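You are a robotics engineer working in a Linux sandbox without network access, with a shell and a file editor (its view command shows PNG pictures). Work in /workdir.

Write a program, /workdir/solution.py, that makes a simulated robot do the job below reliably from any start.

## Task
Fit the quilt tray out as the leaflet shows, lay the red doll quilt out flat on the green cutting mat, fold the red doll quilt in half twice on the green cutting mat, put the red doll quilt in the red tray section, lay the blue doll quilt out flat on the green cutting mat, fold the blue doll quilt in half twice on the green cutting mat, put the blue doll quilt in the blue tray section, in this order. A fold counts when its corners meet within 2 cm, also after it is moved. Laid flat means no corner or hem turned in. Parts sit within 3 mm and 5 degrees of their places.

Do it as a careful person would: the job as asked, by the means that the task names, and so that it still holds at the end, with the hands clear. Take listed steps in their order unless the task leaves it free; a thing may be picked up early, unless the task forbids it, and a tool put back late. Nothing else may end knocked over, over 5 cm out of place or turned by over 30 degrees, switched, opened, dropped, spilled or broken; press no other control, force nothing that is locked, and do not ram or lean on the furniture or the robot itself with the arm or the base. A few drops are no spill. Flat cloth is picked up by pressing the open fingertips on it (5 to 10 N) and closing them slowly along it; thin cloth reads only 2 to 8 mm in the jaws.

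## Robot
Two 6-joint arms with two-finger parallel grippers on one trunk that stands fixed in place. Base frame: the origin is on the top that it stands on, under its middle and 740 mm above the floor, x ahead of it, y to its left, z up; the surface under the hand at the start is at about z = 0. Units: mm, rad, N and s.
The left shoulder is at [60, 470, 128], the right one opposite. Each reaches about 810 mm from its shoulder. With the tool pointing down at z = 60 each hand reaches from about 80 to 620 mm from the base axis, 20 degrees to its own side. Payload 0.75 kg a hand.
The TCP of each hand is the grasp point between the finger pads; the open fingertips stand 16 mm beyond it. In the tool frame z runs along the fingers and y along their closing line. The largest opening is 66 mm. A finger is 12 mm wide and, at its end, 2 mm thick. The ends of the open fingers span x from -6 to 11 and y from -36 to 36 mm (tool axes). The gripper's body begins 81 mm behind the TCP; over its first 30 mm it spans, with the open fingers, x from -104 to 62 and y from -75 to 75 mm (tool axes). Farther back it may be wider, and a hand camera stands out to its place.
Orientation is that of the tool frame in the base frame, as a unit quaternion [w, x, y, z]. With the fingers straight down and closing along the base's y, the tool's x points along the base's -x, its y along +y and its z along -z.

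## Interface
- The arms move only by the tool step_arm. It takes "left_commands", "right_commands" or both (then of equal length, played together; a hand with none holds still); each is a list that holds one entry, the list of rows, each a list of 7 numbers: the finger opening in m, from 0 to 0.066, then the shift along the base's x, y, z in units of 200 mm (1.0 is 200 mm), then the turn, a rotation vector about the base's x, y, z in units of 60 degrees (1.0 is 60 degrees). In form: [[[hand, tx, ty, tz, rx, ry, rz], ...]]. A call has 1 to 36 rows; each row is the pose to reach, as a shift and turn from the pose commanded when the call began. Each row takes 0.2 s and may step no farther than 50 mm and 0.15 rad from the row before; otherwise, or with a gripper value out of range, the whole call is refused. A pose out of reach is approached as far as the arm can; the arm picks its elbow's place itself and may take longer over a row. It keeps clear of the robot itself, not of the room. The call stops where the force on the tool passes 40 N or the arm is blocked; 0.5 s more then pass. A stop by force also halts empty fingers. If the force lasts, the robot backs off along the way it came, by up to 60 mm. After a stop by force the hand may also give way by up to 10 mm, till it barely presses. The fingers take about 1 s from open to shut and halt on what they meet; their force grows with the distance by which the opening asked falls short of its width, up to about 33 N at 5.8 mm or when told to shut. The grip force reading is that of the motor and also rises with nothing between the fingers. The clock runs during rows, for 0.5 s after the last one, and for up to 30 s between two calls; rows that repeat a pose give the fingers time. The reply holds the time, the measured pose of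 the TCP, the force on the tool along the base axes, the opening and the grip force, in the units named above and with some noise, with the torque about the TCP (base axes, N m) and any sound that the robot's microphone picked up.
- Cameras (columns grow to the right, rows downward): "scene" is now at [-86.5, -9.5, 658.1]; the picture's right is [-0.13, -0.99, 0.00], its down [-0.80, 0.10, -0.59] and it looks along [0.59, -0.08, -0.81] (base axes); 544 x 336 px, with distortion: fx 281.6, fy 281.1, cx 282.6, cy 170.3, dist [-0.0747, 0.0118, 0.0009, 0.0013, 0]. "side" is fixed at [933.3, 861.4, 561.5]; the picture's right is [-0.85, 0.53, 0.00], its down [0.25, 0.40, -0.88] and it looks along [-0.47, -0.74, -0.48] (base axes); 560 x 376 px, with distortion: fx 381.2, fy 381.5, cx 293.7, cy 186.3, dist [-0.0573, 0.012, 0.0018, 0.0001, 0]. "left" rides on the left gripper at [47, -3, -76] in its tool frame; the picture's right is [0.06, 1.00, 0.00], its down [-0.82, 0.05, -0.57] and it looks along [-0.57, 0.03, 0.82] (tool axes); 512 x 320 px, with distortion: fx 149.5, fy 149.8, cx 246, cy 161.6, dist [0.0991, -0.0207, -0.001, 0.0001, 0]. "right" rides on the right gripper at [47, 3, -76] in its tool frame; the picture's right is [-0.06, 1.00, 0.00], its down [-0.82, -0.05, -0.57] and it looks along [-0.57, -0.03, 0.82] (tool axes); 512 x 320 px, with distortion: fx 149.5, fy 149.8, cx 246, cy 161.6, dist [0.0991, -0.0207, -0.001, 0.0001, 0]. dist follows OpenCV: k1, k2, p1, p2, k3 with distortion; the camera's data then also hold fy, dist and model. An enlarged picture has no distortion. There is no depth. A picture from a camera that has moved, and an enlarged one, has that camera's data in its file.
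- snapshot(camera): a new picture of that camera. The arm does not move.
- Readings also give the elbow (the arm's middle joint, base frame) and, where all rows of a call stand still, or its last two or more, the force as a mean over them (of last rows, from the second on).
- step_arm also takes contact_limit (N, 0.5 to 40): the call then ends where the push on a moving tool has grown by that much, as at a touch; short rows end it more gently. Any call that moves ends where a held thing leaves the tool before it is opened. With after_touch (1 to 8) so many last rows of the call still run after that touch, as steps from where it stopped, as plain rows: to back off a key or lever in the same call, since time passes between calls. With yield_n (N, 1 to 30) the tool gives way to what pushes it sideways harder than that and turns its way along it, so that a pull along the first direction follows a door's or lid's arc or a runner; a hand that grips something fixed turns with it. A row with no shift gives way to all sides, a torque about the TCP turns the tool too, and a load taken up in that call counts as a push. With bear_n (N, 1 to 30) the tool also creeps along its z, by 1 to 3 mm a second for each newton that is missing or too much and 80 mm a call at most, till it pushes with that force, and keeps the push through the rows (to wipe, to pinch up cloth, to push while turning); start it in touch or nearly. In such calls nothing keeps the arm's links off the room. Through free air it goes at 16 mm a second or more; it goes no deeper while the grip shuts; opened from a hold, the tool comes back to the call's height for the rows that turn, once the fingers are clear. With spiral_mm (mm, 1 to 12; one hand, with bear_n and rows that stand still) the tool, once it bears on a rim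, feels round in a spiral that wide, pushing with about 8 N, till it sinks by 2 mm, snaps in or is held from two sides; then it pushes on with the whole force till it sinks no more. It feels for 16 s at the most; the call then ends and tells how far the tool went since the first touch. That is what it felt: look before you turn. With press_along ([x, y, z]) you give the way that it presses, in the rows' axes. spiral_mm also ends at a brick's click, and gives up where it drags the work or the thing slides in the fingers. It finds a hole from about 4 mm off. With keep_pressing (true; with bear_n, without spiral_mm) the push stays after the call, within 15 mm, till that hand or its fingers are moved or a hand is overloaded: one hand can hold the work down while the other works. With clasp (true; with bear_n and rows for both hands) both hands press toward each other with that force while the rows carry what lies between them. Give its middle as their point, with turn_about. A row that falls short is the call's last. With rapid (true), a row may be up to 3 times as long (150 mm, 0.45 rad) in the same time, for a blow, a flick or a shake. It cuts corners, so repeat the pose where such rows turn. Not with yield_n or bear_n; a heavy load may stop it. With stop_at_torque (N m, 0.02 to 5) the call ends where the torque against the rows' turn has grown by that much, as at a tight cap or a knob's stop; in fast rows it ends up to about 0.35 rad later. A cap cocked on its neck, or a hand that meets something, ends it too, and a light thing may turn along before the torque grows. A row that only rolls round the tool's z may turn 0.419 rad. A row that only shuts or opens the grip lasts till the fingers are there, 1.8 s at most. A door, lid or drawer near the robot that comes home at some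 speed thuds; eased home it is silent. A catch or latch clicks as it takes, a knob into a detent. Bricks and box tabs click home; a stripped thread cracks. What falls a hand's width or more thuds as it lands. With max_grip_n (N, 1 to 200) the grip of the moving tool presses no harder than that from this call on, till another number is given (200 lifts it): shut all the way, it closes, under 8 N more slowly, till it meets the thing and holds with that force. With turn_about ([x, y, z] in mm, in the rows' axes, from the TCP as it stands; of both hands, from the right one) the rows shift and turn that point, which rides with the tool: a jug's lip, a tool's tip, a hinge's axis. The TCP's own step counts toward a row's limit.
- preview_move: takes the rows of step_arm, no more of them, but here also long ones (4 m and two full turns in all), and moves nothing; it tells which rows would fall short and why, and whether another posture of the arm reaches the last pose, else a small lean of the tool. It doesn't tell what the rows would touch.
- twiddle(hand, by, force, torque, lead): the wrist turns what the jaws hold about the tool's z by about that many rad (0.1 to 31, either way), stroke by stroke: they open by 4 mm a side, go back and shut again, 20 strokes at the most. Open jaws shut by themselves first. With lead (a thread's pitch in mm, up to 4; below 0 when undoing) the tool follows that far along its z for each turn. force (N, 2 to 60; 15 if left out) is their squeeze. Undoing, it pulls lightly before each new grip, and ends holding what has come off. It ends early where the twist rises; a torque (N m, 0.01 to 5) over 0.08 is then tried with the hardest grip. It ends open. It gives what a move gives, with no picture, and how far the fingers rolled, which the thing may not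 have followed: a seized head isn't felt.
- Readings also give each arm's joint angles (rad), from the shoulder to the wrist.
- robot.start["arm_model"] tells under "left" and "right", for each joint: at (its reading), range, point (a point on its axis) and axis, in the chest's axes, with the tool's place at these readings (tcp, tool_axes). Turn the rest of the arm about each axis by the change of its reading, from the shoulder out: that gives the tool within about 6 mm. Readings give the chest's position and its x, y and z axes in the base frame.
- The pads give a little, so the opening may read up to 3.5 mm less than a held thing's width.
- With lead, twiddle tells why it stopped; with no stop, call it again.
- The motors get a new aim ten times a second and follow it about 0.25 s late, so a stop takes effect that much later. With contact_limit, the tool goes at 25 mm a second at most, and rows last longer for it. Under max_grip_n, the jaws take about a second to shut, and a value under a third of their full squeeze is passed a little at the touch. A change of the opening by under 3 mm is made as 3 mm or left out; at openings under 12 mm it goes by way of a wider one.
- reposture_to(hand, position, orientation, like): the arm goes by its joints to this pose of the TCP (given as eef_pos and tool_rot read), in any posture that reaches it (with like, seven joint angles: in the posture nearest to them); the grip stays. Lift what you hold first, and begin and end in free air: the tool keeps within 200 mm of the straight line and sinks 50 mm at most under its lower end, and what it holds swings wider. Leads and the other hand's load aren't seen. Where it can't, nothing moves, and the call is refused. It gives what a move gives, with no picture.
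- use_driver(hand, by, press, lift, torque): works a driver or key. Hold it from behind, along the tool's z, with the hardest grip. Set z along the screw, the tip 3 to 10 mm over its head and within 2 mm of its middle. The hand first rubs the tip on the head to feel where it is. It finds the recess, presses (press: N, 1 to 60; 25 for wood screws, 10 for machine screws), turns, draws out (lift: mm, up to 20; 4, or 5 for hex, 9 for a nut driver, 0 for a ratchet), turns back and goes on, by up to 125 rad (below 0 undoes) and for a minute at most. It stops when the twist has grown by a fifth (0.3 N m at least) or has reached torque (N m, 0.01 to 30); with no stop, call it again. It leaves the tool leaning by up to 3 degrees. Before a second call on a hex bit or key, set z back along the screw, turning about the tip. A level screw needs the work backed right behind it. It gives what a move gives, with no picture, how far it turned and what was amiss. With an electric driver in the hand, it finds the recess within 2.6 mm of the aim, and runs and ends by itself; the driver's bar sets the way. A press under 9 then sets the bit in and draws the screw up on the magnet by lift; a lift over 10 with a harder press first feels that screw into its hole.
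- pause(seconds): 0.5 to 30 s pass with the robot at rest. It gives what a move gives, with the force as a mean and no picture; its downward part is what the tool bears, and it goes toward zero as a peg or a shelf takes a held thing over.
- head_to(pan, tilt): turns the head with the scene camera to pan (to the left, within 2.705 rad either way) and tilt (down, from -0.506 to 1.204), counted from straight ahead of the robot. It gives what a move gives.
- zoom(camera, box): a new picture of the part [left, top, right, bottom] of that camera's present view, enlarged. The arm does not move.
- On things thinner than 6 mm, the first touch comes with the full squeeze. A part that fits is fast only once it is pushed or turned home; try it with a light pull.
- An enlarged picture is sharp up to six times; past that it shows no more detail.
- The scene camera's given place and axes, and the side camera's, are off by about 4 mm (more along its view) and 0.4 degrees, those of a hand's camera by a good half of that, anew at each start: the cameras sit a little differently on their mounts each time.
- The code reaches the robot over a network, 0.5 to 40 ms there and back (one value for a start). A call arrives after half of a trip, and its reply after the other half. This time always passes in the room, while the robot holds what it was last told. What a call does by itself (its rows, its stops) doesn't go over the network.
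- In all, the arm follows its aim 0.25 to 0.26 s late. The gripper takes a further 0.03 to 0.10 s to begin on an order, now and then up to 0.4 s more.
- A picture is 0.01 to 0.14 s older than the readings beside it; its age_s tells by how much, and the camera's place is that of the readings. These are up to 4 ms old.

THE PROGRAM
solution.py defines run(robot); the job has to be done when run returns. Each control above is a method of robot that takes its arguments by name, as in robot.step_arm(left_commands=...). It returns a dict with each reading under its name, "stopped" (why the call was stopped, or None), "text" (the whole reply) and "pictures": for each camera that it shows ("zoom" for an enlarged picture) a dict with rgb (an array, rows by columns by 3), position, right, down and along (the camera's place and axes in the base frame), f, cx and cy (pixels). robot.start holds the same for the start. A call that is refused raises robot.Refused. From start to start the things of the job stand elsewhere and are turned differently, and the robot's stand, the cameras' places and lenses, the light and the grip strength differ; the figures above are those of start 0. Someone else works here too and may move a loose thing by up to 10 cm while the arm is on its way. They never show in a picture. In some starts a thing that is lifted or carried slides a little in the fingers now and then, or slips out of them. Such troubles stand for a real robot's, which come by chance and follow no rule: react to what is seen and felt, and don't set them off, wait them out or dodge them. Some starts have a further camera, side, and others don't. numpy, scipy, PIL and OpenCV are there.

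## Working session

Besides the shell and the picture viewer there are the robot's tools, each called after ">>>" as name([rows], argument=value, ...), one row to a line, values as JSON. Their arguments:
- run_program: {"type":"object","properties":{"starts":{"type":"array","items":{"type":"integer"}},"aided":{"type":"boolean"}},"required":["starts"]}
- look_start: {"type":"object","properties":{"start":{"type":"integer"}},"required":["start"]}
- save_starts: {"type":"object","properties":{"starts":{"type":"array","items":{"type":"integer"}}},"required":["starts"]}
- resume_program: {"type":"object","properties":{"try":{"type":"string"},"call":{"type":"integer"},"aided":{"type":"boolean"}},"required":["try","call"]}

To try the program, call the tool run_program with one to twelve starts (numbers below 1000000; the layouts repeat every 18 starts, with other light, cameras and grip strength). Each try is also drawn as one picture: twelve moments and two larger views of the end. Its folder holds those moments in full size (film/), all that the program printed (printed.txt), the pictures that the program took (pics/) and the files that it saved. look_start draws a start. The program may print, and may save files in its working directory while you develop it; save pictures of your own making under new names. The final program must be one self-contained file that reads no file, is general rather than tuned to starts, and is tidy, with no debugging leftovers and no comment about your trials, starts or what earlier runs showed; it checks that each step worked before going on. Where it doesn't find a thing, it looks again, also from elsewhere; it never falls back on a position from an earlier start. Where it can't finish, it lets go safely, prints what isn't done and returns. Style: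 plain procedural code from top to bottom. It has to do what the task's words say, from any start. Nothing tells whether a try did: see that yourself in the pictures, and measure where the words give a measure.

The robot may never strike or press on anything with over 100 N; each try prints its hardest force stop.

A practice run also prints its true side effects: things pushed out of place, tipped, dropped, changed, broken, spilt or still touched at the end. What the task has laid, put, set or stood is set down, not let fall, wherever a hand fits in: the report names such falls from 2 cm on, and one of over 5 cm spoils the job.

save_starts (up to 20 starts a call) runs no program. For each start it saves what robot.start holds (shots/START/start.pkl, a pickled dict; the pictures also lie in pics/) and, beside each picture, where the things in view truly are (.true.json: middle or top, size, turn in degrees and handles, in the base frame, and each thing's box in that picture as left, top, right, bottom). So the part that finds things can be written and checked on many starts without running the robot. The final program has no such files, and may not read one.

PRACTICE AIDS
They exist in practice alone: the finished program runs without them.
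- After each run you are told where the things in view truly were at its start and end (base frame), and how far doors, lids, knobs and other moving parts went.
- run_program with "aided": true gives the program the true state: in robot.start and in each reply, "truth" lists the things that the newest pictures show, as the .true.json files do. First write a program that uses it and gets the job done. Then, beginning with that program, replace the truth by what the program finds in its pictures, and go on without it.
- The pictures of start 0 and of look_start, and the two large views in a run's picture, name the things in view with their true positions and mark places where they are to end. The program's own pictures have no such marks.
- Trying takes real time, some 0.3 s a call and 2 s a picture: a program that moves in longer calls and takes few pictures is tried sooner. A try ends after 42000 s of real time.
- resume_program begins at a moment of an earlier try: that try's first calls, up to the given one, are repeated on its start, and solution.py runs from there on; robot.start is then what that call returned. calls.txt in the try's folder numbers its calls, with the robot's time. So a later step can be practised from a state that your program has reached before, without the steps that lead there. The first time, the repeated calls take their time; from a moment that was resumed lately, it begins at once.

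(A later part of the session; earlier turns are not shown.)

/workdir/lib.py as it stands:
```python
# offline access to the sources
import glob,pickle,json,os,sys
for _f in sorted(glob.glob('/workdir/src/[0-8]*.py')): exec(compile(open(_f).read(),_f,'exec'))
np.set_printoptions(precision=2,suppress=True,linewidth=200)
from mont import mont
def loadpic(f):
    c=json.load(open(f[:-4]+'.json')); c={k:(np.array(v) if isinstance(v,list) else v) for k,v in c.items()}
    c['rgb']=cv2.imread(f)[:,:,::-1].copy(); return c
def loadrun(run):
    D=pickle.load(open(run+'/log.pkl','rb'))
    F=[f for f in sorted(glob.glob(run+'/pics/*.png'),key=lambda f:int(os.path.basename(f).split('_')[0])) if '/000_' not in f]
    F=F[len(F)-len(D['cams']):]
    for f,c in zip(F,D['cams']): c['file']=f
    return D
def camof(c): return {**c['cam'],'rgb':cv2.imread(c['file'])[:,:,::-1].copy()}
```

```bash
cd /workdir && cat exp/dev.py exp/devc.py exp/k1.py exp/k3.py; cat tmp/dry.py
```

```text
# ---- dev hooks
import time, pickle
np.set_printoptions(precision=1,suppress=True,linewidth=200)
LOG=[]; CAMS=[]
def log(*a):
    with open('log.txt','a') as f: print('[%d %.0fs]'%(len(LOG),state['readings']['t']),*a,file=f)
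def fmt(p): return '(%.1f %.1f %.1f | %.1f %.1f %.1f)'%(*p[:3],*np.degrees(p[3:]))
_call=call
def call(name,**kw):
    t=time.time(); r=_call(name,**kw)
    LOG.append(dict(name=name,kw=kw,wall=time.time()-t,r={k:v for k,v in r.items() if k!='pictures'}))
    return r
_move=move
def move(ways,**kw):
    r=_move(ways,**kw)
    for h,w in ways.items():
        g=np.atleast_2d(w)[-1]; log('  move',h,fmt(g),'err',fmt(where(h)-g),'F',state['readings'][h+'_wrist_force'],'gap',gap(h),(r or '')[:90])
    return r
_hold=hold_still
def hold_still(hands,rows=1,**kw):
    r=_hold(hands,rows,**kw)
    for h in hands: log('  hold',h,kw,fmt(where(h)),'F',state['readings'][h+'_wrist_force'],'gap',gap(h),state['readings'][h+'_gripper_force'],(r or '')[:90])
    return r
def _keep(name,c):
    CAMS.append(dict(n=len(LOG),name=name,cam={k:v for k,v in c.items() if k!='rgb'},tools={h:true_tool(h) for h in HANDS},gap={h:gap(h) for h in HANDS},mat=state.get('mat'),truth=state['readings'].get('truth'),tag=state.get('tag')))
    log('  pic',len(CAMS)-1,name)
    return c
_snap,_zoom=snapshot,zoom
def snapshot(name): return _keep(name,_snap(name))
def zoom(name,points): return _keep(name,_zoom(name,points))
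_corr=corrected
def corrected(name,camera): return camera if name=='side' else _corr(name,camera)
def side(points):
    if 'side' in state['robot'].start['pictures']:
        state['mounts']['side']=(state['robot'].start['pictures']['side'],None,None)
        v=state['mounts']['side'][0]; px=project(v,points); lo=np.clip(px.min(0),0,[500,330]); hi=np.clip(px.max(0),lo+40,[560,376])
        return _keep('side',call('zoom',camera='side',box=[int(x) for x in (*lo,*hi)])['pictures']['zoom'])
def truth(name): return [t for t in state['readings'].get('truth',[]) if t['name']==name]
def dump():
    pickle.dump(dict(log=LOG,cams=CAMS,state={k:v for k,v in state.items() if k not in('robot','readings','mounts')}),open('log.pkl','wb'))
def variant(n): return int(round(state['robot'].start['pictures']['scene']['f']*10))%n
def guarded(fn):
    def run(robot):
        import traceback
        w=time.time(); begin(robot)
        try: fn()
        except Exception: log(traceback.format_exc()); print(traceback.format_exc()[-300:])
        dump(); print('wall %.0f sim %.0f'%(time.time()-w,state['readings']['t']))
    return run
def ffmt(f): return 'None' if f is None else '[%.1f %.1f %.1f | yaw %.1f tilt %.1f %.1f]'%(*f[:3,3],np.degrees(yaw_of(f)),*np.degrees(f[2,:2]))
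_settle=settle
def settle(goals,**kw):
    n=len(LOG); _settle(goals,**kw)
    for h,g in goals.items(): log('  settle',h,len(LOG)-n,'calls',fmt(g),'err',fmt(where(h)-g))
_fit=fit_edges
def fit_edges(cams,shape,frame,*a,**kw):
    f,q=_fit(cams,shape,frame,*a,**kw)
    if q>0.3: log('    fit r%.0f'%shape['radius'],'q %.2f'%q,ffmt(f),'moved',fmt(twist_between(frame,f)))
    return f,q
def traced(name):
    fn=globals()[name]
    def g(*a,**kw):
        log(name,'...',*[x['name'] if isinstance(x,dict) and 'name' in x else x for x in a if isinstance(x,(str,float,int)) or (isinstance(x,dict) and 'name' in x)])
        r=fn(*a,**kw)
        log(name,'->',*[(ffmt(x) if getattr(x,'shape',0)==(4,4) else str(x)[:200] if not isinstance(x,(dict,list)) else type(x).__name__) for x in (r if isinstance(r,tuple) else (r,))]); return r
    globals()[name]=g
for _n in ('find_part','take','line_up','push_home','part_at_seat','fit_part','part_in_hand','seat_error'): traced(_n)
def start_number():
    p=state['robot'].start['pictures']
    return {(281.6, 149.5): 0, (288.4, 149.5): 1, (272.3, 149.5): 2, (240.3, 149.5): 3, (292.6, 149.5): 4, (297.2, 149.5): 5, (305.5, 149.5): 6, (259.3, 149.5): 7, (284.0, 149.5): 8, (282.7, 149.5): 9, (308.4, 149.5): 10, (276.9, 149.5): 11, (253.9, 149.5): 12, (288.3, 149.5): 13, (265.3, 149.5): 14, (262.9, 149.5): 15, (299.9, 149.5): 16, (242.8, 149.5): 17}.get((round(p['scene']['f'],2),round(p['left']['f'],2)),-1)

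# ---- cloth dev hooks
NAMES={'red':'red doll quilt','blue':'blue doll quilt'}
CAP=2600
def true_quilt(colour):
    q=truth(NAMES[colour]); m=truth('green cutting mat')
    if m: state['true mat']=np.array(m[0]['top'][:2],float)
    if not q or 'true mat' not in state: return None,None
    q=q[0]; C=np.array(q['own_corners'],float); C[:,:2]=turned(C[:,:2]-state['true mat'],state['mat'][2])+state['mat'][:2]
    return C,q
def tell(colour,tag):
    C,q=true_quilt(colour)
    if C is None: return
    if q['lies_open']<0.42 and np.ptp(C[:,:2],axis=0).max()<70:
        o=np.argsort(C[:,2]); d=C[o,:2]-C[o[0],:2]
        log('TRUE',colour,tag,'pack at',C[o[0],:2].round(),'order',o,'d',d[1:].round().astype(int).tolist(),'z',C[o,2],'top',q['top_z'],'SPREAD %.0f'%max(np.linalg.norm(a-b) for a in d for b in d))
    else: log('TRUE',colour,tag,C.round().astype(int).tolist(),'open',q['lies_open'],'top',q['top_z'])
def note(kind,**kw):
    c=state.get('colour'); state.setdefault('events',[]).append(dict(kind=kind,k=len(CAMS)-1,t=state['readings']['t'],colour=c,C=true_quilt(c)[0] if c else None,tools={h:true_tool(h) for h in HANDS},gap={h:gap(h) for h in HANDS},**kw))
def noted(name,before=False):
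    fn=globals()[name]
    def g(*a,**kw):
        log('>>',name)
        if before: note(name+'>',args=a)
        r=fn(*a,**kw); state['phase']=name; note(name,args=[x for x in a if not callable(x) and not (isinstance(x,dict) and 'rgb' in x) and np.size(x)<50],r=r if np.size(r)<50 else None); log('<<',name,np.round(r,1).tolist() if isinstance(r,np.ndarray) and r.size<10 else r if np.size(r)<10 else ''); return r
    globals()[name]=g
_qo=quilt_outline
def quilt_outline(colour,*a,**kw):
    state['colour']=colour; state['tag']=colour+' '+state.get('phase',''); o=_qo(colour,*a,**kw); tell(colour,state.get('phase',''))
    CAMS[-1]['outline']=o; CAMS[-1]['C']=true_quilt(colour)[0]
    if o is not None: F=four_corners(o); log('SEEN',F.round().astype(int).tolist(),side_lengths(F).round(),'rough %.0f'%roughness(o,F))
    return o
_sq=seek_quilt
def seek_quilt(colour):
    if state['readings']['t']>CAP: raise Unfinished('dev cap')
    return _sq(colour)
_pinch=close_on
def close_on(grasps,*a,**kw):
    for c in CAMS[::-1]:
        if 'outline' in c: c['grasps']=[g[0] for g in grasps.values()]; break
    r=_pinch(grasps,*a,**kw); log('PINCH',{h:(fmt(g[0]),gap(h)) for h,g in grasps.items()}); return r
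def stage(tag,hands=HANDS,pics=False):
    mid=np.mean([where(h) for h in hands],0); state['tag']=tag
    if 'truth' in state['readings']: zoom('scene',square_around(mid,190)); tell(state['colour'],tag)
    note(tag)
    if pics: side(square_around(mid,130,20))
def doing(name,short):
    fn=globals()[name]
    def g(*a,**kw):
        state['doing']=short; r=fn(*a,**kw); state['doing']=None; return r
    globals()[name]=g
doing('fold_by_hem','f1'); doing('fold_by_end','f2'); doing('clamp_open_end','cl'); doing('draw_into_section','pa')
_sa=shut_along
def shut_along(ways,o):
    if state.get('doing') and o[0]>60: stage(state['doing']+'in',list(ways))
    _sa(ways,o)
    if state.get('doing'): stage(state['doing']+'shut',list(ways),state['doing']=='cl')
_lg=let_go
def let_go(hands,*a):
    if state.get('doing') in('f2','pa'): stage(state['doing']+'end',list(hands),True)
    _lg(hands,*a)
_rl=let_fall_toward
def let_fall_toward(a):
    stage('f1end',pics=True); _rl(a)
_mt=cv2.matchTemplate; QS=[]
def _match(*a):
    r=_mt(*a); QS.append(float(r.max())); return r
cv2.matchTemplate=_match
_fp=find_print
def find_print(*a):
    QS.clear(); r=_fp(*a); log('MATCH %.2f'%max(QS)); note('match',q=max(QS),r=r); return r
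for _n in ('lay_by_hem','lay_by_corner','lay_flat','corner_print','lower_corners','fold_by_hem','corner_offset','folded_corners','slide','fold_by_end','fold_twice','clamp_open_end','lies_in_section','quilt_at_tray','put_away','quilt_has_moved'): noted(_n)
_pa=put_away
def put_away(colour):
    r=_pa(colour); tell(colour,'stowed'); dump(); return r
_run=run
def whole():
    global begin
    b,begin=begin,lambda r:None
    try: _run(state['robot'])
    finally: begin=b
run=guarded(whole)
PLAN={255.0: ('red', None), 293.1: ('blue', None), 269.8: ('red', None), 298.8: ('blue', None), 286.3: ('red', None), 243.0: ('blue', None), 299.9: ('red', 1), 287.3: ('blue', 1), 273.3: ('red', 2), 286.2: ('blue', 3), 260.1: ('red', 4), 287.8: ('blue', 2)}
# turn a flat quilt; forced failures of the stow, and the recovery
_mv=move
def move(ways,**kw):
    w=ways.get('right')
    if state.get('doing')=='pa' and state.get('drop') is not None and isinstance(w,list) and len(w)==7:
        k=state.pop('drop'); _mv({'right':w[:k]},**kw); grip(['right'],40.0); grip(['right'],0.0); log('FORCED DROP',k); return 'dropped'
    return _mv(ways,**kw)
def parts(tag):
    zoom('scene',extent(TRAY,state['tray'],30))
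    log('PARTS',tag,[(t['name'][:7],t['centre'],t['yaw'],t['tilt']) for t in state['readings'].get('truth',[]) if 'centre' in t and 'doll' not in t['name']])
def main():
    global lies_in_section
    calibrate(); fit_out_tray(); note_backdrop(); parts('fitted')
    plan=PLAN[round(state['robot'].start['pictures']['scene']['f'],1)]; colour,drop=plan; log('PLAN',plan)
    c=lay_flat(colour)
    if not any(e['kind']=='slide' for e in state['events']):
        slide(c,1,state['mat'][:2]+[-13,22],np.pi/2-bearing(axes_of(c)[0])); c=lay_flat(colour)
    for attempt in range(3):
        if fold_twice(colour,c,3+3*attempt): break
        c=lay_flat(colour)
    state['drop']=drop
    _li=lies_in_section
    def lies_in_section(*a): r=_li(*a); tell(colour,'stowed'); parts('stowed'); return False
    put_away(colour); park(); parts('fetched')
    o=seek_quilt(colour); g=best_hem(o)
    lay_by_hem(g) if g else lay_by_corner(o)
    seek_quilt(colour); parts('end')
run=guarded(main)
import sys,glob,os; sys.path.insert(0,'/workdir'); os.chdir('/workdir')
import lib, mock
D=lib.loadrun('runs/049_start37'); cams=[c for c in D['cams'] if c['name']=='scene']; pic=lib.camof([c for c in cams if 'outline' in c][0])
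start=lib.pickle.load(open(sorted(glob.glob('shots/*/start.pkl'))[0],'rb'))
G={}; src=''.join(open(f).read() for f in sorted(glob.glob('src/*.py')))
stubs='''
JOINT_PLAY[:]=0; SIM={}
def calibrate(): state.update({k:v for k,v in OLD.items() if k in('mat','tray','divider','mat colour','scene error','backdrop','fixtures','scene to hand')}); snapshot('scene')
def fit_out_tray(): state.update({'fitted':[],'play':np.eye(4),'scene shift':np.zeros(3)})
def note_backdrop(): pass
def find_tray(): pass
def quilt_has_moved(): return False
def rect(d,w,a,c): return turned(np.array([[-d,-w],[d,-w],[d,w],[-d,w]])/2,a)+state['mat'][:2]+c
def ring(c): return np.vstack([np.linspace(a,b,int(np.linalg.norm(a-b)/2),endpoint=False) for a,b in loop(list(c))])
_q0=quilt_outline
def quilt_outline(colour,*a):
    _q0(colour,*a); o=next(SIM['looks']); return None if o is None else ring(rect(*o))
_c0=corner_offset
def corner_offset(*a): _c0(*a); return np.array(next(SIM['offsets']),float)
_l0=lower_corners
def lower_corners(c,g): _l0(c,g); return g+1
_s0=lies_in_section
def lies_in_section(*a): _s0(*a); return next(SIM['in'])
_t0=quilt_at_tray
def quilt_at_tray(c): _t0(c); return next(SIM['tray'])
def gap(h): g=state['readings'][h+'_finger_gap']; return 10. if g<7 else g
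flat=(276,298,0.02,(-30,25)); chain=[(296,140,1.57,(-85,20)),(290,140,0.61,(-24,44)),(145,145,0.61,(-80,3)),(145,145,1.55,(-70,97))]
SIM['looks']=iter([(100,120,0.3,(-50,260)),(200,290,0,(0,20)),(298,276,0.02,(-13,28)),flat,flat,*chain,None,None,flat,*chain,flat,*chain])
SIM['offsets']=iter([(20,0),(0,12),(0,-2),(2,0),(0,12),(0,-2),(2,0),(0,12),(0,-2),(2,0)]); SIM['in']=iter([False,True,True]); SIM['tray']=iter([np.array([500,-400,55.]),np.array([240,-330,55.]),None,None,None,None])
'''
class R(mock.Mock):
    def __init__(s): super().__init__(); s.r['head pan, tilt']=[0,0.9]; s.r['truth']=[c for c in cams if c['truth']][-1]['truth']; [s.r.update({h+'_wrist_force':0,h+'_gripper_force':0}) for h in lib.HANDS]; s.start={**s.r,'pictures':start['pictures']}
    def zoom(s,camera,box): return {**s.r,'stopped':None,'text':'','pictures':{'zoom':pic}}
    def snapshot(s,camera): return {**s.r,'stopped':None,'text':'','pictures':start['pictures']}
    def head_to(s,pan,tilt): return {**s.r,'stopped':None,'text':''}
G['OLD']=D['state']; exec(src+stubs+open('exp/dev.py').read()+open('exp/devc.py').read()+open('exp/k1.py').read(),G)
os.chdir('tmp'); os.path.exists('log.txt') and os.remove('log.txt'); r=R(); G['run'](r)
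print(max(lib.np.linalg.norm(p-200*A[:,2]-lib.SHOULDER[h]) for h,p,A in r.trace))
```

```bash
cd /workdir && cp -r src tmp/src_058 && cat src/20_camera.py | sed -n 1,274p
```

```text
# ---------------------------------------------------------------- cameras

def project(camera, points):
    """The pixels at which points are seen."""
    offset = np.asarray(points, float) - camera["position"]
    depth = np.maximum(offset @ camera["along"], 1.0)
    x, y = offset @ camera["right"] / depth, offset @ camera["down"] / depth
    if "dist" in camera:
        k1, k2, p1, p2 = camera["dist"][:4]
        r = x * x + y * y
        scale = 1 + k1 * np.minimum(r, 3.5) + k2 * np.minimum(r, 3.5) ** 2
        x, y = (x * scale + 2 * p1 * x * y + p2 * (r + 2 * x * x),
                y * scale + 2 * p2 * x * y + p1 * (r + 2 * y * y))
    return np.stack([camera["f"] * x + camera["cx"], camera.get("fy", camera["f"]) * y + camera["cy"]], -1)


def rays(camera, pixels):
    lens = np.array([[camera["f"], 0, camera["cx"]], [0, camera.get("fy", camera["f"]), camera["cy"]], [0, 0, 1]])
    plain = cv2.undistortPointsIter(np.asarray(pixels, float).reshape(-1, 1, 2), lens,
                                    np.array(camera.get("dist", np.zeros(5))), None, None, (3, 30, 1e-6))[:, 0]
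    return plain[:, :1] * camera["right"] + plain[:, 1:] * camera["down"] + camera["along"]


def on_plane(origin, directions, z=0.0):
    """Where rays from a point meet a level plane."""
    return (origin + directions * (z - origin[2]) / np.minimum(directions[:, 2:], -1e-3))[:, :2]


def shifted(camera, twist, pivot):
    """A camera shifted and turned about a pivot."""
    rotation = spin(twist[3:])
    axes = {key: rotation @ camera[key] for key in ("right", "down", "along")}
    return {**camera, **axes, "position": pivot + twist[:3] + rotation @ (camera["position"] - pivot)}


def corrected(name, camera):
    """A camera's data with what is known of its error taken out."""
    camera = {**camera, "mat colour": state["mat colour"].get(name)}
    if name == "scene":
        return shifted(camera, state["scene error"], camera["position"])
    tip, axes = read_tool(name)
    return shifted(camera, error_terms(name, tip, axes) @ state["offsets"][name], tip)


def present_view(name):
    """The corrected data of a camera as it stands now."""
    camera, tip, axes = state["mounts"][name]
    if name != "scene":
        tip_now, axes_now = read_tool(name)
        camera = shifted(camera, np.r_[tip_now - tip, spin_between(axes, axes_now)], tip)
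    return corrected(name, camera)


def snapshot(name):
    camera = call("snapshot", camera=name)["pictures"][name]
    state["mounts"][name] = (camera, *(read_tool(name) if name in HANDS else (None, None)))
    return corrected(name, camera)


def turn_head(pan, tilt):
    call("head_to", pan=pan, tilt=min(tilt, 1.2))
    snapshot("scene")


def zoom(name, points):
    """An enlarged picture that takes in the points."""
    view = present_view(name)
    size = np.array(view["rgb"].shape[1::-1])
    pixels = project(view, points)
    low = np.clip(pixels.min(0), 0, size - 40)
    high = np.clip(pixels.max(0), low + 40, size)
    reply = call("zoom", camera=name, box=[int(value) for value in (*low, *high)])
    return corrected(name, reply["pictures"]["zoom"])


def from_above(camera, low, high, z=0.0, scale=1.0):
    """A level patch of the room as a map: rows run along x, columns along y."""
    grid = np.stack(np.meshgrid(np.arange(low[0], high[0], scale), np.arange(low[1], high[1], scale),
                                indexing="ij"), -1)
    pixels = project(camera, at_height(grid, z)).astype(np.float32)
    return cv2.remap(np.ascontiguousarray(camera["rgb"]), pixels[..., 0], pixels[..., 1], cv2.INTER_LINEAR)


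def hue_mask(rgb, hues, least_saturation, least_value=50, blur=1.0):
    """The pixels whose hue (in degrees) lies in a range."""
    hsv = cv2.cvtColor(cv2.GaussianBlur(np.ascontiguousarray(rgb), (0, 0), blur), cv2.COLOR_RGB2HSV_FULL)
    inside = (hsv[..., 0] * (360 / 256) - hues[0]) % 360 <= hues[1] - hues[0]
    return inside & (hsv[..., 1] >= least_saturation) & (hsv[..., 2] >= least_value)


def largest(mask):
    labels, count = ndimage.label(mask)
    if not count:
        return mask
    return labels == 1 + np.argmax(np.bincount(labels.ravel())[1:])


# ---------------------------------------------------------------- calibration on the mat's grid

def green(rgb):
    return hue_mask(rgb, (78, 182), 26, blur=1.5)


def tones(rgb):
    """How magenta, how warm and how bright pixels are, on a log scale."""
    return np.log(rgb + 10.0) @ np.array([[1, 1, 0], [-2, 0, 1], [1, -1, 0]])


def note_mat_colour(name, camera):
    state["mat colour"][name] = np.median(tones(camera["rgb"][largest(green(camera["rgb"]))]), 0)


def grid_marks(camera):
    """Pixels on the mat's bright lines, and the lines' normals there."""
    inside = ndimage.binary_erosion(largest(ndimage.binary_closing(green(camera["rgb"]), iterations=2)), iterations=4)
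    light = np.log(camera["rgb"][..., :2].mean(2) + 10.0)
    du, dv, duu, dvv, duv = (ndimage.gaussian_filter(light, 1.3, order=order)
                             for order in ((0, 1), (1, 0), (0, 2), (2, 0), (1, 1)))
    bend = (duu + dvv) / 2 - np.hypot((duu - dvv) / 2, duv)
    angle = 0.5 * np.arctan2(-2 * duv, dvv - duu)
    normal = np.stack([np.cos(angle), np.sin(angle)], -1)
    to_crest = -(du * normal[..., 0] + dv * normal[..., 1]) / np.minimum(bend, -1e-9)
    crest = inside & (abs(to_crest) < 0.55) & (bend < 0)
    if crest.sum() < 500:
        return np.zeros((0, 2)), np.zeros((0, 2))
    crest &= bend < np.percentile(bend[crest], 18)
    return np.argwhere(crest)[:, ::-1] + to_crest[crest, None] * normal[crest], normal[crest]


def on_mat(points):
    """Plane points in the mat's own axes."""
    return turned(points - state["mat"][:2], -state["mat"][2])


def fit_grid(camera, pivot):
    """The camera's error by the mat's grid, and its covariance; None where the grid doesn't fit."""
    pixels, normals = grid_marks(camera)
    if len(pixels) < 150:
        return None
    directions = rays(camera, pixels)

    def landing(directions, twist):
        origin = pivot + twist[:3] + spin(twist[3:]) @ (camera["position"] - pivot)
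        return on_mat(on_plane(origin, directions @ spin(twist[3:]).T))

    still, index = np.zeros(6), np.arange(len(pixels))
    spots = landing(directions, still)
    tangent = landing(rays(camera, pixels + normals[:, ::-1] * [-1, 1]), still) - spots
    axis = (abs(tangent[:, 0]) > abs(tangent[:, 1])).astype(int)
    per_pixel = abs(landing(rays(camera, pixels + normals), still) - spots)[index, axis].clip(0.3)
    prior = np.diag(np.array([8, 8, 8, 0.06, 0.06, 0.06]) ** -2.0)
    best = (0.25, None)
    for tilt in ((0, 0), (0.05, 0), (-0.05, 0), (0, 0.05), (0, -0.05)):
        twist = np.r_[0, 0, 0, tilt, 0]
        for width in (12, 8, 8, 5, 5, 3, 3, 2, 1, 1, 0.6, 0.6):
            across = landing(directions, twist)[index, axis]
            off = (across - np.clip(np.round(across / MAT_GRID), -3, 3) * MAT_GRID) / per_pixel
            slope = np.stack([(landing(directions, twist + nudge)[index, axis] - across) / per_pixel / 1e-4
                              for nudge in np.eye(6) * 1e-4], 1)
            weight = 0.1 / (width * (1 + (off / width) ** 2)) ** 2
            covariance = np.linalg.inv(slope.T @ (slope * weight[:, None]) + prior)
            twist = twist - covariance @ (slope.T @ (weight * off) + prior @ twist)
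            twist[:2] = turned(wrap(turned(twist[:2], -state["mat"][2]), MAT_GRID), state["mat"][2])
        share = np.mean(abs(off) < 0.8) - 5 * np.mean(abs(landing(directions, twist)).max(1) > MAT_HALF + 5)
        if share > best[0] + 0.02:
            best = (share, (twist, covariance))
    return best[1]


def square_around(middle, half, z=0.0):
    return at_height(middle[:2] + half * np.array([[-1, -1], [-1, 1], [1, 1], [1, -1]]), z)


def find_mat():
    """Finds the mat with the scene camera and corrects that camera by the grid."""
    state["scene error"] = np.zeros(6)
    camera = snapshot("scene")
    seen = largest(ndimage.binary_opening(green(camera["rgb"]), iterations=2))
    if seen.sum() < 2000:
        return False
    points = on_plane(camera["position"], rays(camera, np.argwhere(seen)[:, ::-1]))
    middle, size, angle = cv2.minAreaRect(points.astype(np.float32))
    if not 1.5 * MAT_HALF < min(size) <= max(size) < 2.3 * MAT_HALF:
        return False
    state["mat"] = np.r_[middle, wrap(np.radians(angle), np.pi / 2)]
    camera = zoom("scene", square_around(state["mat"], MAT_HALF + 20))
    pixels, _ = grid_marks(camera)
    if len(pixels) < 150:
        return False
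    marks = on_plane(camera["position"], rays(camera, pixels)) - middle
    yaws = state["mat"][2] + np.linspace(-0.08, 0.08, 41)
    phases = np.array([np.exp(2j * np.pi * turned(marks, -yaw) / MAT_GRID).mean(0) for yaw in yaws])
    best = np.argmax(abs(phases).sum(1))
    state["mat"] = np.r_[middle + turned(np.angle(phases[best]) * MAT_GRID / (2 * np.pi), yaws[best]), yaws[best]]
    fit = fit_grid(camera, camera["position"])
    if fit:
        state["scene error"] = fit[0]
        note_mat_colour("scene", camera)
    return fit is not None


def learn_offsets(hand):
    """Improves the hand's error model by one picture of the grid; tells whether that worked."""
    tip, axes = read_tool(hand)
    camera = snapshot(hand)
    fit = fit_grid(camera, true_tool(hand)[0])
    if fit is None:
        return False
    terms, doubt = error_terms(hand, tip, axes), state["doubt"][hand]
    spread = terms @ doubt @ terms.T + fit[1] + np.diag(np.array([0.4] * 3 + [0.002] * 3) ** 2)
    if fit[0] @ np.linalg.solve(spread, fit[0]) > 80:
        return False
    gain = doubt @ terms.T @ np.linalg.inv(spread)
    state["offsets"][hand] = state["offsets"][hand] + gain @ fit[0]
    state["doubt"][hand] = doubt - gain @ terms @ doubt
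    note_mat_colour(hand, camera)
    return True


def finger_offset(pictures, camera, tip, axes):
    """How far the open fingertips lie from where their camera's data put them, in the tool's axes."""
    light = np.sort([picture.max(2) for picture in pictures], 0)[-2]
    light = cv2.GaussianBlur(cv2.resize(light, None, fx=4, fy=4, interpolation=cv2.INTER_CUBIC), (0, 0), 2)
    sights = []
    for side in (-1, 1):
        near = project(camera, tip + axes @ [2, side * WIDE_OPEN / 2, 0]).astype(int) * 4
        u, v = np.meshgrid(np.arange(-70, 71) + near[0], np.arange(-70, 71) + near[1])
        dark = largest(light[v, u] < np.mean(np.percentile(light[v, u], (8, 55))))
        pixels = np.c_[u[dark], v[dark]]
        ends = [pixels[pixels @ way > (pixels @ way).max() - 1.5].mean(0)
                for way in ((-0.55 * side, -0.83), (-side, 0.08))]
        sight = rays(camera, (np.mean(ends, 0) - 1.5) / 4)[0] @ axes
        sights.append(sight / sight[2])
    depth = WIDE_OPEN / (sights[1][1] - sights[0][1])
    offset = (camera["position"] - tip) @ axes + depth * np.mean(sights, 0) - [FINGER_MIDDLE, 0, 0]
    return offset if np.linalg.norm(offset) < 14 else np.zeros(3)


def calibrate():
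    """Ties the scene camera and both hands to the mat."""
    park()
    pan, tilt = state["readings"]["head pan, tilt"]
    for turn in ((0, 0), (0.3, 0), (-0.3, 0), (0, -0.2), (0, 0.2)):
        if any(turn):
            turn_head(pan + turn[0], tilt + turn[1])
        if find_mat():
            break
    else:
        raise Unfinished("the cutting mat was not found")
    stations = ((-60, 120, 150, -0.5, 0), (-150, 130, 120, 0.4, 0), (-120, 40, 110, -0.3, 0.35),
                (20, 110, 110, -1.5, 0), (40, 90, 120, -0.8, 0.3), (-130, 100, 150, -1.3, 0))
    for hand in HANDS:
        good, pictures = 0, []
        for x, y, z, yaw, lean in stations:
            point = at_height(state["mat"][:2] + [x, y * SIDE[hand]], z)
            move({hand: reaching(hand, point, yaw * SIDE[hand], lean)}, rest=1)
            good += learn_offsets(hand)
            pictures.append(state["mounts"][hand][0]["rgb"])
        state["fingers"][hand] = finger_offset(pictures, *state["mounts"][hand])
        park([hand])
        if good < 2:
            raise Unfinished(f"the {hand} hand's camera could not see the mat's grid")


def begin(robot):
    start = robot.start
    state.clear()
    state.update(robot=robot, readings=dict(start),
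                 opening={hand: WIDE_OPEN for hand in HANDS}, slack={hand: np.zeros(6) for hand in HANDS},
                 offsets={hand: np.zeros(18) for hand in HANDS}, doubt={hand: np.eye(18) for hand in HANDS})
    state["mat colour"], state["fingers"] = {}, {hand: np.zeros(3) for hand in HANDS}
    state["mounts"] = {hand: (start["pictures"][hand], *read_tool(hand)) for hand in HANDS}
```

```bash
cd /workdir && cat src/40_fit.py
```

```text
# ---------------------------------------------------------------- fitting out the tray

TRAY = tray_shape()
# width: between the fingers; tips: the fingertips' height on the part; lip: the height of the edges that enter first;
# entry: how high over its seat it is lined up; rim: how high it rests if it misses; tilt: its tilt as it enters;
# short: how far beside its seat it waits while the hand's camera looks at that.
DIVIDER = {"name": "divider", "shape": divider_shape(), "width": 12, "tips": 20, "lip": 0, "entry": 58, "rim": 44,
           "tilt": 0.065, "short": 35, "yaw step": 0.04}
CEDAR = {"name": "cedar block", "shape": block_shape("cedar"), "width": 32, "tips": 9, "lip": GROOVE, "entry": 32,
         "rim": 12, "tilt": 0.24, "short": 0, "yaw step": 0.13}
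LAVENDER = {**CEDAR, "name": "lavender block", "shape": block_shape("lavender")}
FITTER = "right"
CARRY_HEIGHT = 84.0
GOOD_FIT = 0.5


def yaw_of(frame):
    return bearing(frame[:, 0])


def tool_frame(hand):
    return frame_of(*true_tool(hand))


def facing_out(frame):
    """Of a part's two like ways round, the one that suits the wrist."""
    ahead = heading(outward(FITTER, frame[:3, 3]) + 0.3) @ frame[:2, 0] > 0
    return frame if ahead else twisted(frame, np.r_[0, 0, 0, np.pi * UP])


def seat_of(notch):
    """Where the divider (notch None) or the block on a notch (its offset along the divider) belongs."""
    slots = twisted(state["tray"], np.r_[FLOOR * UP, np.pi / 2 * UP])
    return slots if notch is None else twisted(slots @ state["play"], np.r_[notch, 0, NOTCH - GROOVE, 0, 0, 0])


def fixed_things():
    return [(TRAY, state["tray"])] + [(part["shape"], seat_of(notch)) for part, notch in state["fitted"]]


def tray_view(points):
    """An enlarged scene picture, brought to agree with the hand's camera at the tray."""
    return shifted(zoom("scene", points), np.r_[state["scene shift"], 0, 0, 0], np.zeros(3))


def follow_tray(near, reach):
    """Looks for the tray round a frame and records where it is; tells whether it was found."""
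    guesses = [(u, v, 0, 0, 0, 0) for u in (0, -7, 7) for v in (0, -7, 7)]
    doubt = [5, 5, 0.3, 0.001, 0.001, 0.03]
    frame, share = best_fit(tray_view(extent(TRAY, near, 25)), TRAY, near, guesses, doubt, enough=0.78)
    if share < 0.6:
        yaws = yaw_of(near) + np.linspace(-0.6, 0.6, 25)
        _, frame = search(snapshot("scene"), TRAY, at_height(near[:3, 3], 0), reach, yaws, cell=5)
        camera = tray_view(extent(TRAY, frame, 25))
        _, frame = search(camera, TRAY, frame[:3, 3], 24, yaw_of(frame) + np.linspace(-0.06, 0.06, 7), cell=2)
        frame, share = best_fit(camera, TRAY, frame, guesses, doubt, enough=0.78)
    if share > GOOD_FIT:
        state["tray"] = upright(at_height(frame[:3, 3], 0), yaw_of(frame))
    return share > GOOD_FIT


def find_tray():
    near = state.get("tray", upright(at_height(state["mat"], 0), 0))
    for reach in (150 if "tray" in state else 480, 600):
        if follow_tray(near, reach):
            return
        park()
    raise Unfinished("the tray was not found")


def best_part(camera, part, middle, reach, yaws):
    """The nearest sound match of a part that isn't fitted yet, or None."""
    top = part["shape"]["boxes"][:, 2].max()
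    tops = [placed(seat_of(notch), top * UP) for notch in (-60, 0, 60) if state["fitted"]]
    taken = [on_plane(camera["position"], np.array([point - camera["position"]]), middle[2] + top)[0] for point in tops]

    def allowed(places):
        free = np.ones(places.shape[:2], bool)
        for place in taken:
            free &= np.linalg.norm(places[..., :2] - place[:2], axis=-1) > 25
        return free

    for _ in range(2):
        score, frame = search(camera, part["shape"], middle, reach, yaws, allowed=allowed)
        if score < 0.1:
            break
        frame, share = fit_edges(camera, part["shape"], frame, [3, 3, 4, 0.01, 0.01, 0.08], fixed_things(), 3.0)
        if share > GOOD_FIT:
            return facing_out(frame)
        taken.append(frame[:3, 3])
    return None


def find_part(part):
    """Looks for a part between the mat and the tray, then all over, then with the hand's camera."""
    between = at_height((state["mat"][:2] + state["tray"][:2, 3]) / 2, HOLDER_TOP)
    yaws = np.arange(0, np.pi, part["yaw step"])
    for reach in (200, 330):
        frame = best_part(zoom("scene", square_around(between, reach)), part, between, reach, yaws)
        if frame is not None:
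            return frame
        park()
    for shift in ((-110, 0, 0), (90, 0, 0), (-110, -170, 0), (90, -170, 0)):
        spot = between + shift
        move({FITTER: reaching(FITTER, spot + (-40, 0, 150), 0.0)}, rest=1)
        frame = best_part(snapshot(FITTER), part, spot, 140, yaws)
        if frame is not None:
            return frame
    raise Unfinished(f"the {part['name']} was not found")


def grasp_pose(part, frame):
    tip = frame[:3, 3] + part["tips"] * UP
    yaw = outward(FITTER, tip) + wrap(yaw_of(frame) - outward(FITTER, tip))
    return reaching(FITTER, tip, yaw, level=True, reach=585)


def holds(part):
    return part["width"] - 4.5 < gap(FITTER) < part["width"] + 2.5


def travel(goal, height):
    """Takes the fitting hand to a pose by way of a safe height."""
    now = where(FITTER)
    return move({FITTER: [raised(now, max(height - now[2], 0)), raised(goal, max(height - goal[2], 0)), goal]}, rest=1)


def take(part, frame):
    """Picks a part up; gives its frame in the tool's, or None where that failed."""
    shape, state["opening"][FITTER] = part["shape"], part["width"] + 18
    over = shape["boxes"][:, 2].max() - part["tips"] + 14
    travel(raised(grasp_pose(part, frame), over), CARRY_HEIGHT + 15)
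    guesses = [(u, v, z, 0, 0, 0) for z in (0, -HOLDER_TOP) for u in (0, -6, 6) for v in (0, -6, 6)]
    frame, share = best_fit(zoom(FITTER, extent(shape, frame, 25)), shape, frame, guesses,
                            [4, 4, 1.5, 0.01, 0.01, 0.08], fixed_things(), 5.0)
    if share < 0.35:
        return None
    goal = grasp_pose(part, frame)
    settle({FITTER: raised(goal, over - 6)}, within=1.2, tries=2)
    if move({FITTER: goal}, step=6, rest=1):
        return None
    grip([FITTER], 0.0, rows=2)
    if not holds(part):
        grip([FITTER], part["width"] + 18)
        return None
    held = np.linalg.inv(tool_frame(FITTER)) @ frame
    pitch = np.arctan2(held[2, 0], -held[0, 0])
    return frame_of(held[:3, 3] * [1, 0, 1], spin([0, pitch, 0]) @ FINGERS_DOWN)


def carrying(held, frame):
    """The hand's pose that puts the held part at a frame."""
    tool = frame @ np.linalg.inv(held)
    return pose_of(FITTER, tool[:3, 3], tool[:3, :3])


def seat_view(notch, in_hand):
    """Follows the tray and a divider in it; gives a scene picture of the seat, or None."""
    if not follow_tray(state["tray"], 150):
        return None
    scene = tray_view(extent(DIVIDER["shape"], seat_of(None), 30) + [[0, 0, 0], [0, 0, 40]] * 4)
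    if notch is not None:
        frame, share = fit_edges(scene, DIVIDER["shape"], seat_of(None), [0.7, 0.7, 0.1, 0.02, 0.001, 0.005],
                                 fixed_things() + in_hand, 2.5)
        if share > 0.35:
            state["play"] = np.linalg.inv(seat_of(None)) @ frame
    return scene


def seat_error(notch, in_hand):
    """How far to the side the hand's camera sees a seat from where the scene camera puts it.

    The divider's seat shows by the line between the sections, unless the divider itself is over it.
    """
    sideways, shifts = state["tray"][:3, 0], (0, -3, 3, -6, 6)
    if notch is not None:
        shape, frame, guesses = DIVIDER["shape"], seat_of(None) @ state["play"], np.outer(shifts, np.eye(6)[1])
    elif abs((where(FITTER)[:3] - seat_of(None)[:3, 3]) @ sideways) > 25:
        shape, frame, guesses = TRAY, state["tray"], np.outer(shifts, np.eye(6)[0])
    else:
        return np.zeros(3)
    seen, share = best_fit(snapshot(FITTER), shape, frame, guesses, [2, 2, 2, 0.003, 0.003, 0.005],
                           fixed_things() + in_hand, 2.5)
    return sideways * (sideways @ (seen - frame)[:3, 3]) * (share > 0.35)


def part_in_hand(part, notch, held):
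    """Measures a seat and how the part over it sits in the fingers; None where that isn't seen.

    The hand's camera tells the side; the scene camera then tells the way along the seat and the height.
    """
    tool = tool_frame(FITTER)
    scene = seat_view(notch, [(part["shape"], tool @ held)])
    if scene is None:
        return None
    error = seat_error(notch, [(part["shape"], tool @ held)])
    state["scene shift"] += error
    state["tray"][:3, 3] += error
    guesses = [(u, 0, z, 0, pitch, 0) for pitch in (0, -0.1, 0.1, -0.22, 0.22, -0.35, 0.35)
               for z in (0, -5, -10, 5) for u in (0, -5, 5)]
    frame, share = best_fit(shifted(scene, np.r_[error, 0, 0, 0], np.zeros(3)), part["shape"], tool @ held, guesses,
                            [4, 0.01, 4, 1e-4, 0.08, 1e-4], fixed_things(), 3.0)
    return np.linalg.inv(tool) @ frame if share > 0.42 else None


def entering(part, notch, held, along, aside, height, tilt):
    """The hand's pose that holds a part over its seat, with its right end lower by a share of its tilt."""
    seat = seat_of(notch)
    rightward = -np.sign(seat[1, 0])
    lip = frame_of([along * rightward, aside, height + part["lip"]], spin([0, tilt * part["tilt"] * rightward, 0]))
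    return carrying(held, seat @ lip @ frame_of(-part["lip"] * UP, np.eye(3)))


def line_up(part, notch, held, aside):
    """Brings the held part exactly over its seat; gives its frame in the tool's, or None if it isn't seen there."""
    goal, far = entering(part, notch, held, -3, aside, part["entry"], 1), True
    for round_number in range(5):
        if far:
            travel(raised(goal, 6) - np.r_[part["short"] * state["tray"][:3, 0], 0, 0, 0], CARRY_HEIGHT + part["tips"])
        held = part_in_hand(part, notch, held) if holds(part) else None
        if held is None:
            return None
        goal = entering(part, notch, held, -3, aside, part["entry"], 1)
        far = miss(FITTER, goal) > part["short"] + 18
        if round_number and miss(FITTER, goal) < 1.0:
            break
        if not far:
            settle({FITTER: goal}, within=0.6)
    return None if far else held


def push_home(part, notch, held, aside):
    """Dips one end of the held part into its seat, slides it against the side, levels it and lowers it.

    Tells whether it got down to the seat.
    """
    rim, seated = part["rim"], entering(part, notch, held, 0, aside, 0, 0)[2]
    way = [entering(part, notch, held, along, aside, height, tilt)
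           for along, height, tilt in ((-3, rim, 1), (3.5, rim - 1, 1), (3.5, rim - 8, 0), (1, rim - 9, 0))]
    if not move({FITTER: way}, step=1.5, contact_limit=18):
        for _ in range(3):
            move({FITTER: raised(where(FITTER), seated - 2 - where(FITTER)[2])}, step=2.5, contact_limit=7)
            if where(FITTER)[2] < seated + 3 and holds(part):
                hold_still([FITTER], rows=3, bear_n=8)
                return True
    move({FITTER: raised(where(FITTER), seated + part["entry"] - where(FITTER)[2])}, step=4, rest=1)
    return False


def set_down(part, held):
    """Stands the held part on the mat, where it can be taken afresh; gives its frame."""
    frame = upright(at_height(state["mat"][:2] + [-40, -95], 0), yaw_of(tool_frame(FITTER) @ held))
    goal = carrying(held, frame)
    travel(raised(goal, 18), CARRY_HEIGHT + part["tips"])
    move({FITTER: raised(goal, -2)}, step=3, contact_limit=6)
    hold_still([FITTER], rows=8, bear_n=8, press_along=DOWN)
    let_go_of(part)
    return frame


def let_go_of(part):
    grip([FITTER], part["width"] + 22)
    now = where(FITTER)
    move({FITTER: raised(now, max(CARRY_HEIGHT + 20 - now[2], 0))}, step=15, rest=1)


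def part_at_seat(part, notch):
    """The frame of a part that is at or near its seat, or None; and whether it sits right."""
    scene, seat = seat_view(notch, []), seat_of(notch)
    if scene is None:
        return None, False
    guesses = [(along, 0, lift, 0, pitch, 0)
               for along, lift, pitch in ((0, 0, 0), (0, 5, 0), (0, 10, 0), (4, 6, -0.28), (-4, 6, 0.28))]
    frame, share = best_fit(scene, part["shape"], seat, guesses, [3, 0.7, 3, 0.02, 0.05, 0.02], fixed_things(), 3.0)
    off = twist_between(seat, frame)
    sits = abs(off[:3]).max() < 3.3 and np.linalg.norm(off[3:]) < 0.08
    return (frame, sits) if share > 0.35 else (None, False)


def insert(part, notch, held):
    """Brings the held part into its seat, else sets it down; gives its frame where it was set down."""
    for aside in (0, 1.2, -1.2):
        measured = line_up(part, notch, held, aside)
        if measured is None:
            break
        held = measured
        if push_home(part, notch, held, aside):
            return None
    return set_down(part, held) if holds(part) else None


def fit_part(part, notch):
    frame = None
    for _ in range(6):
        held = take(part, find_part(part) if frame is None else frame)
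        if held is None:
            frame = None
            park()
            continue
        frame = insert(part, notch, held)
        if frame is None:
            let_go_of(part)
            frame, sits = part_at_seat(part, notch)
            if sits:
                state["fitted"].append((part, notch))
                return
    raise Unfinished(f"the {part['name']} could not be fitted")


def fit_out_tray():
    state["fitted"], state["play"], state["scene shift"] = [], np.eye(4), np.zeros(3)
    find_tray()
    for part, notch in ((DIVIDER, None), (CEDAR, 60.0), (CEDAR, -60.0), (LAVENDER, 0.0)):
        fit_part(part, notch)
    park()
```

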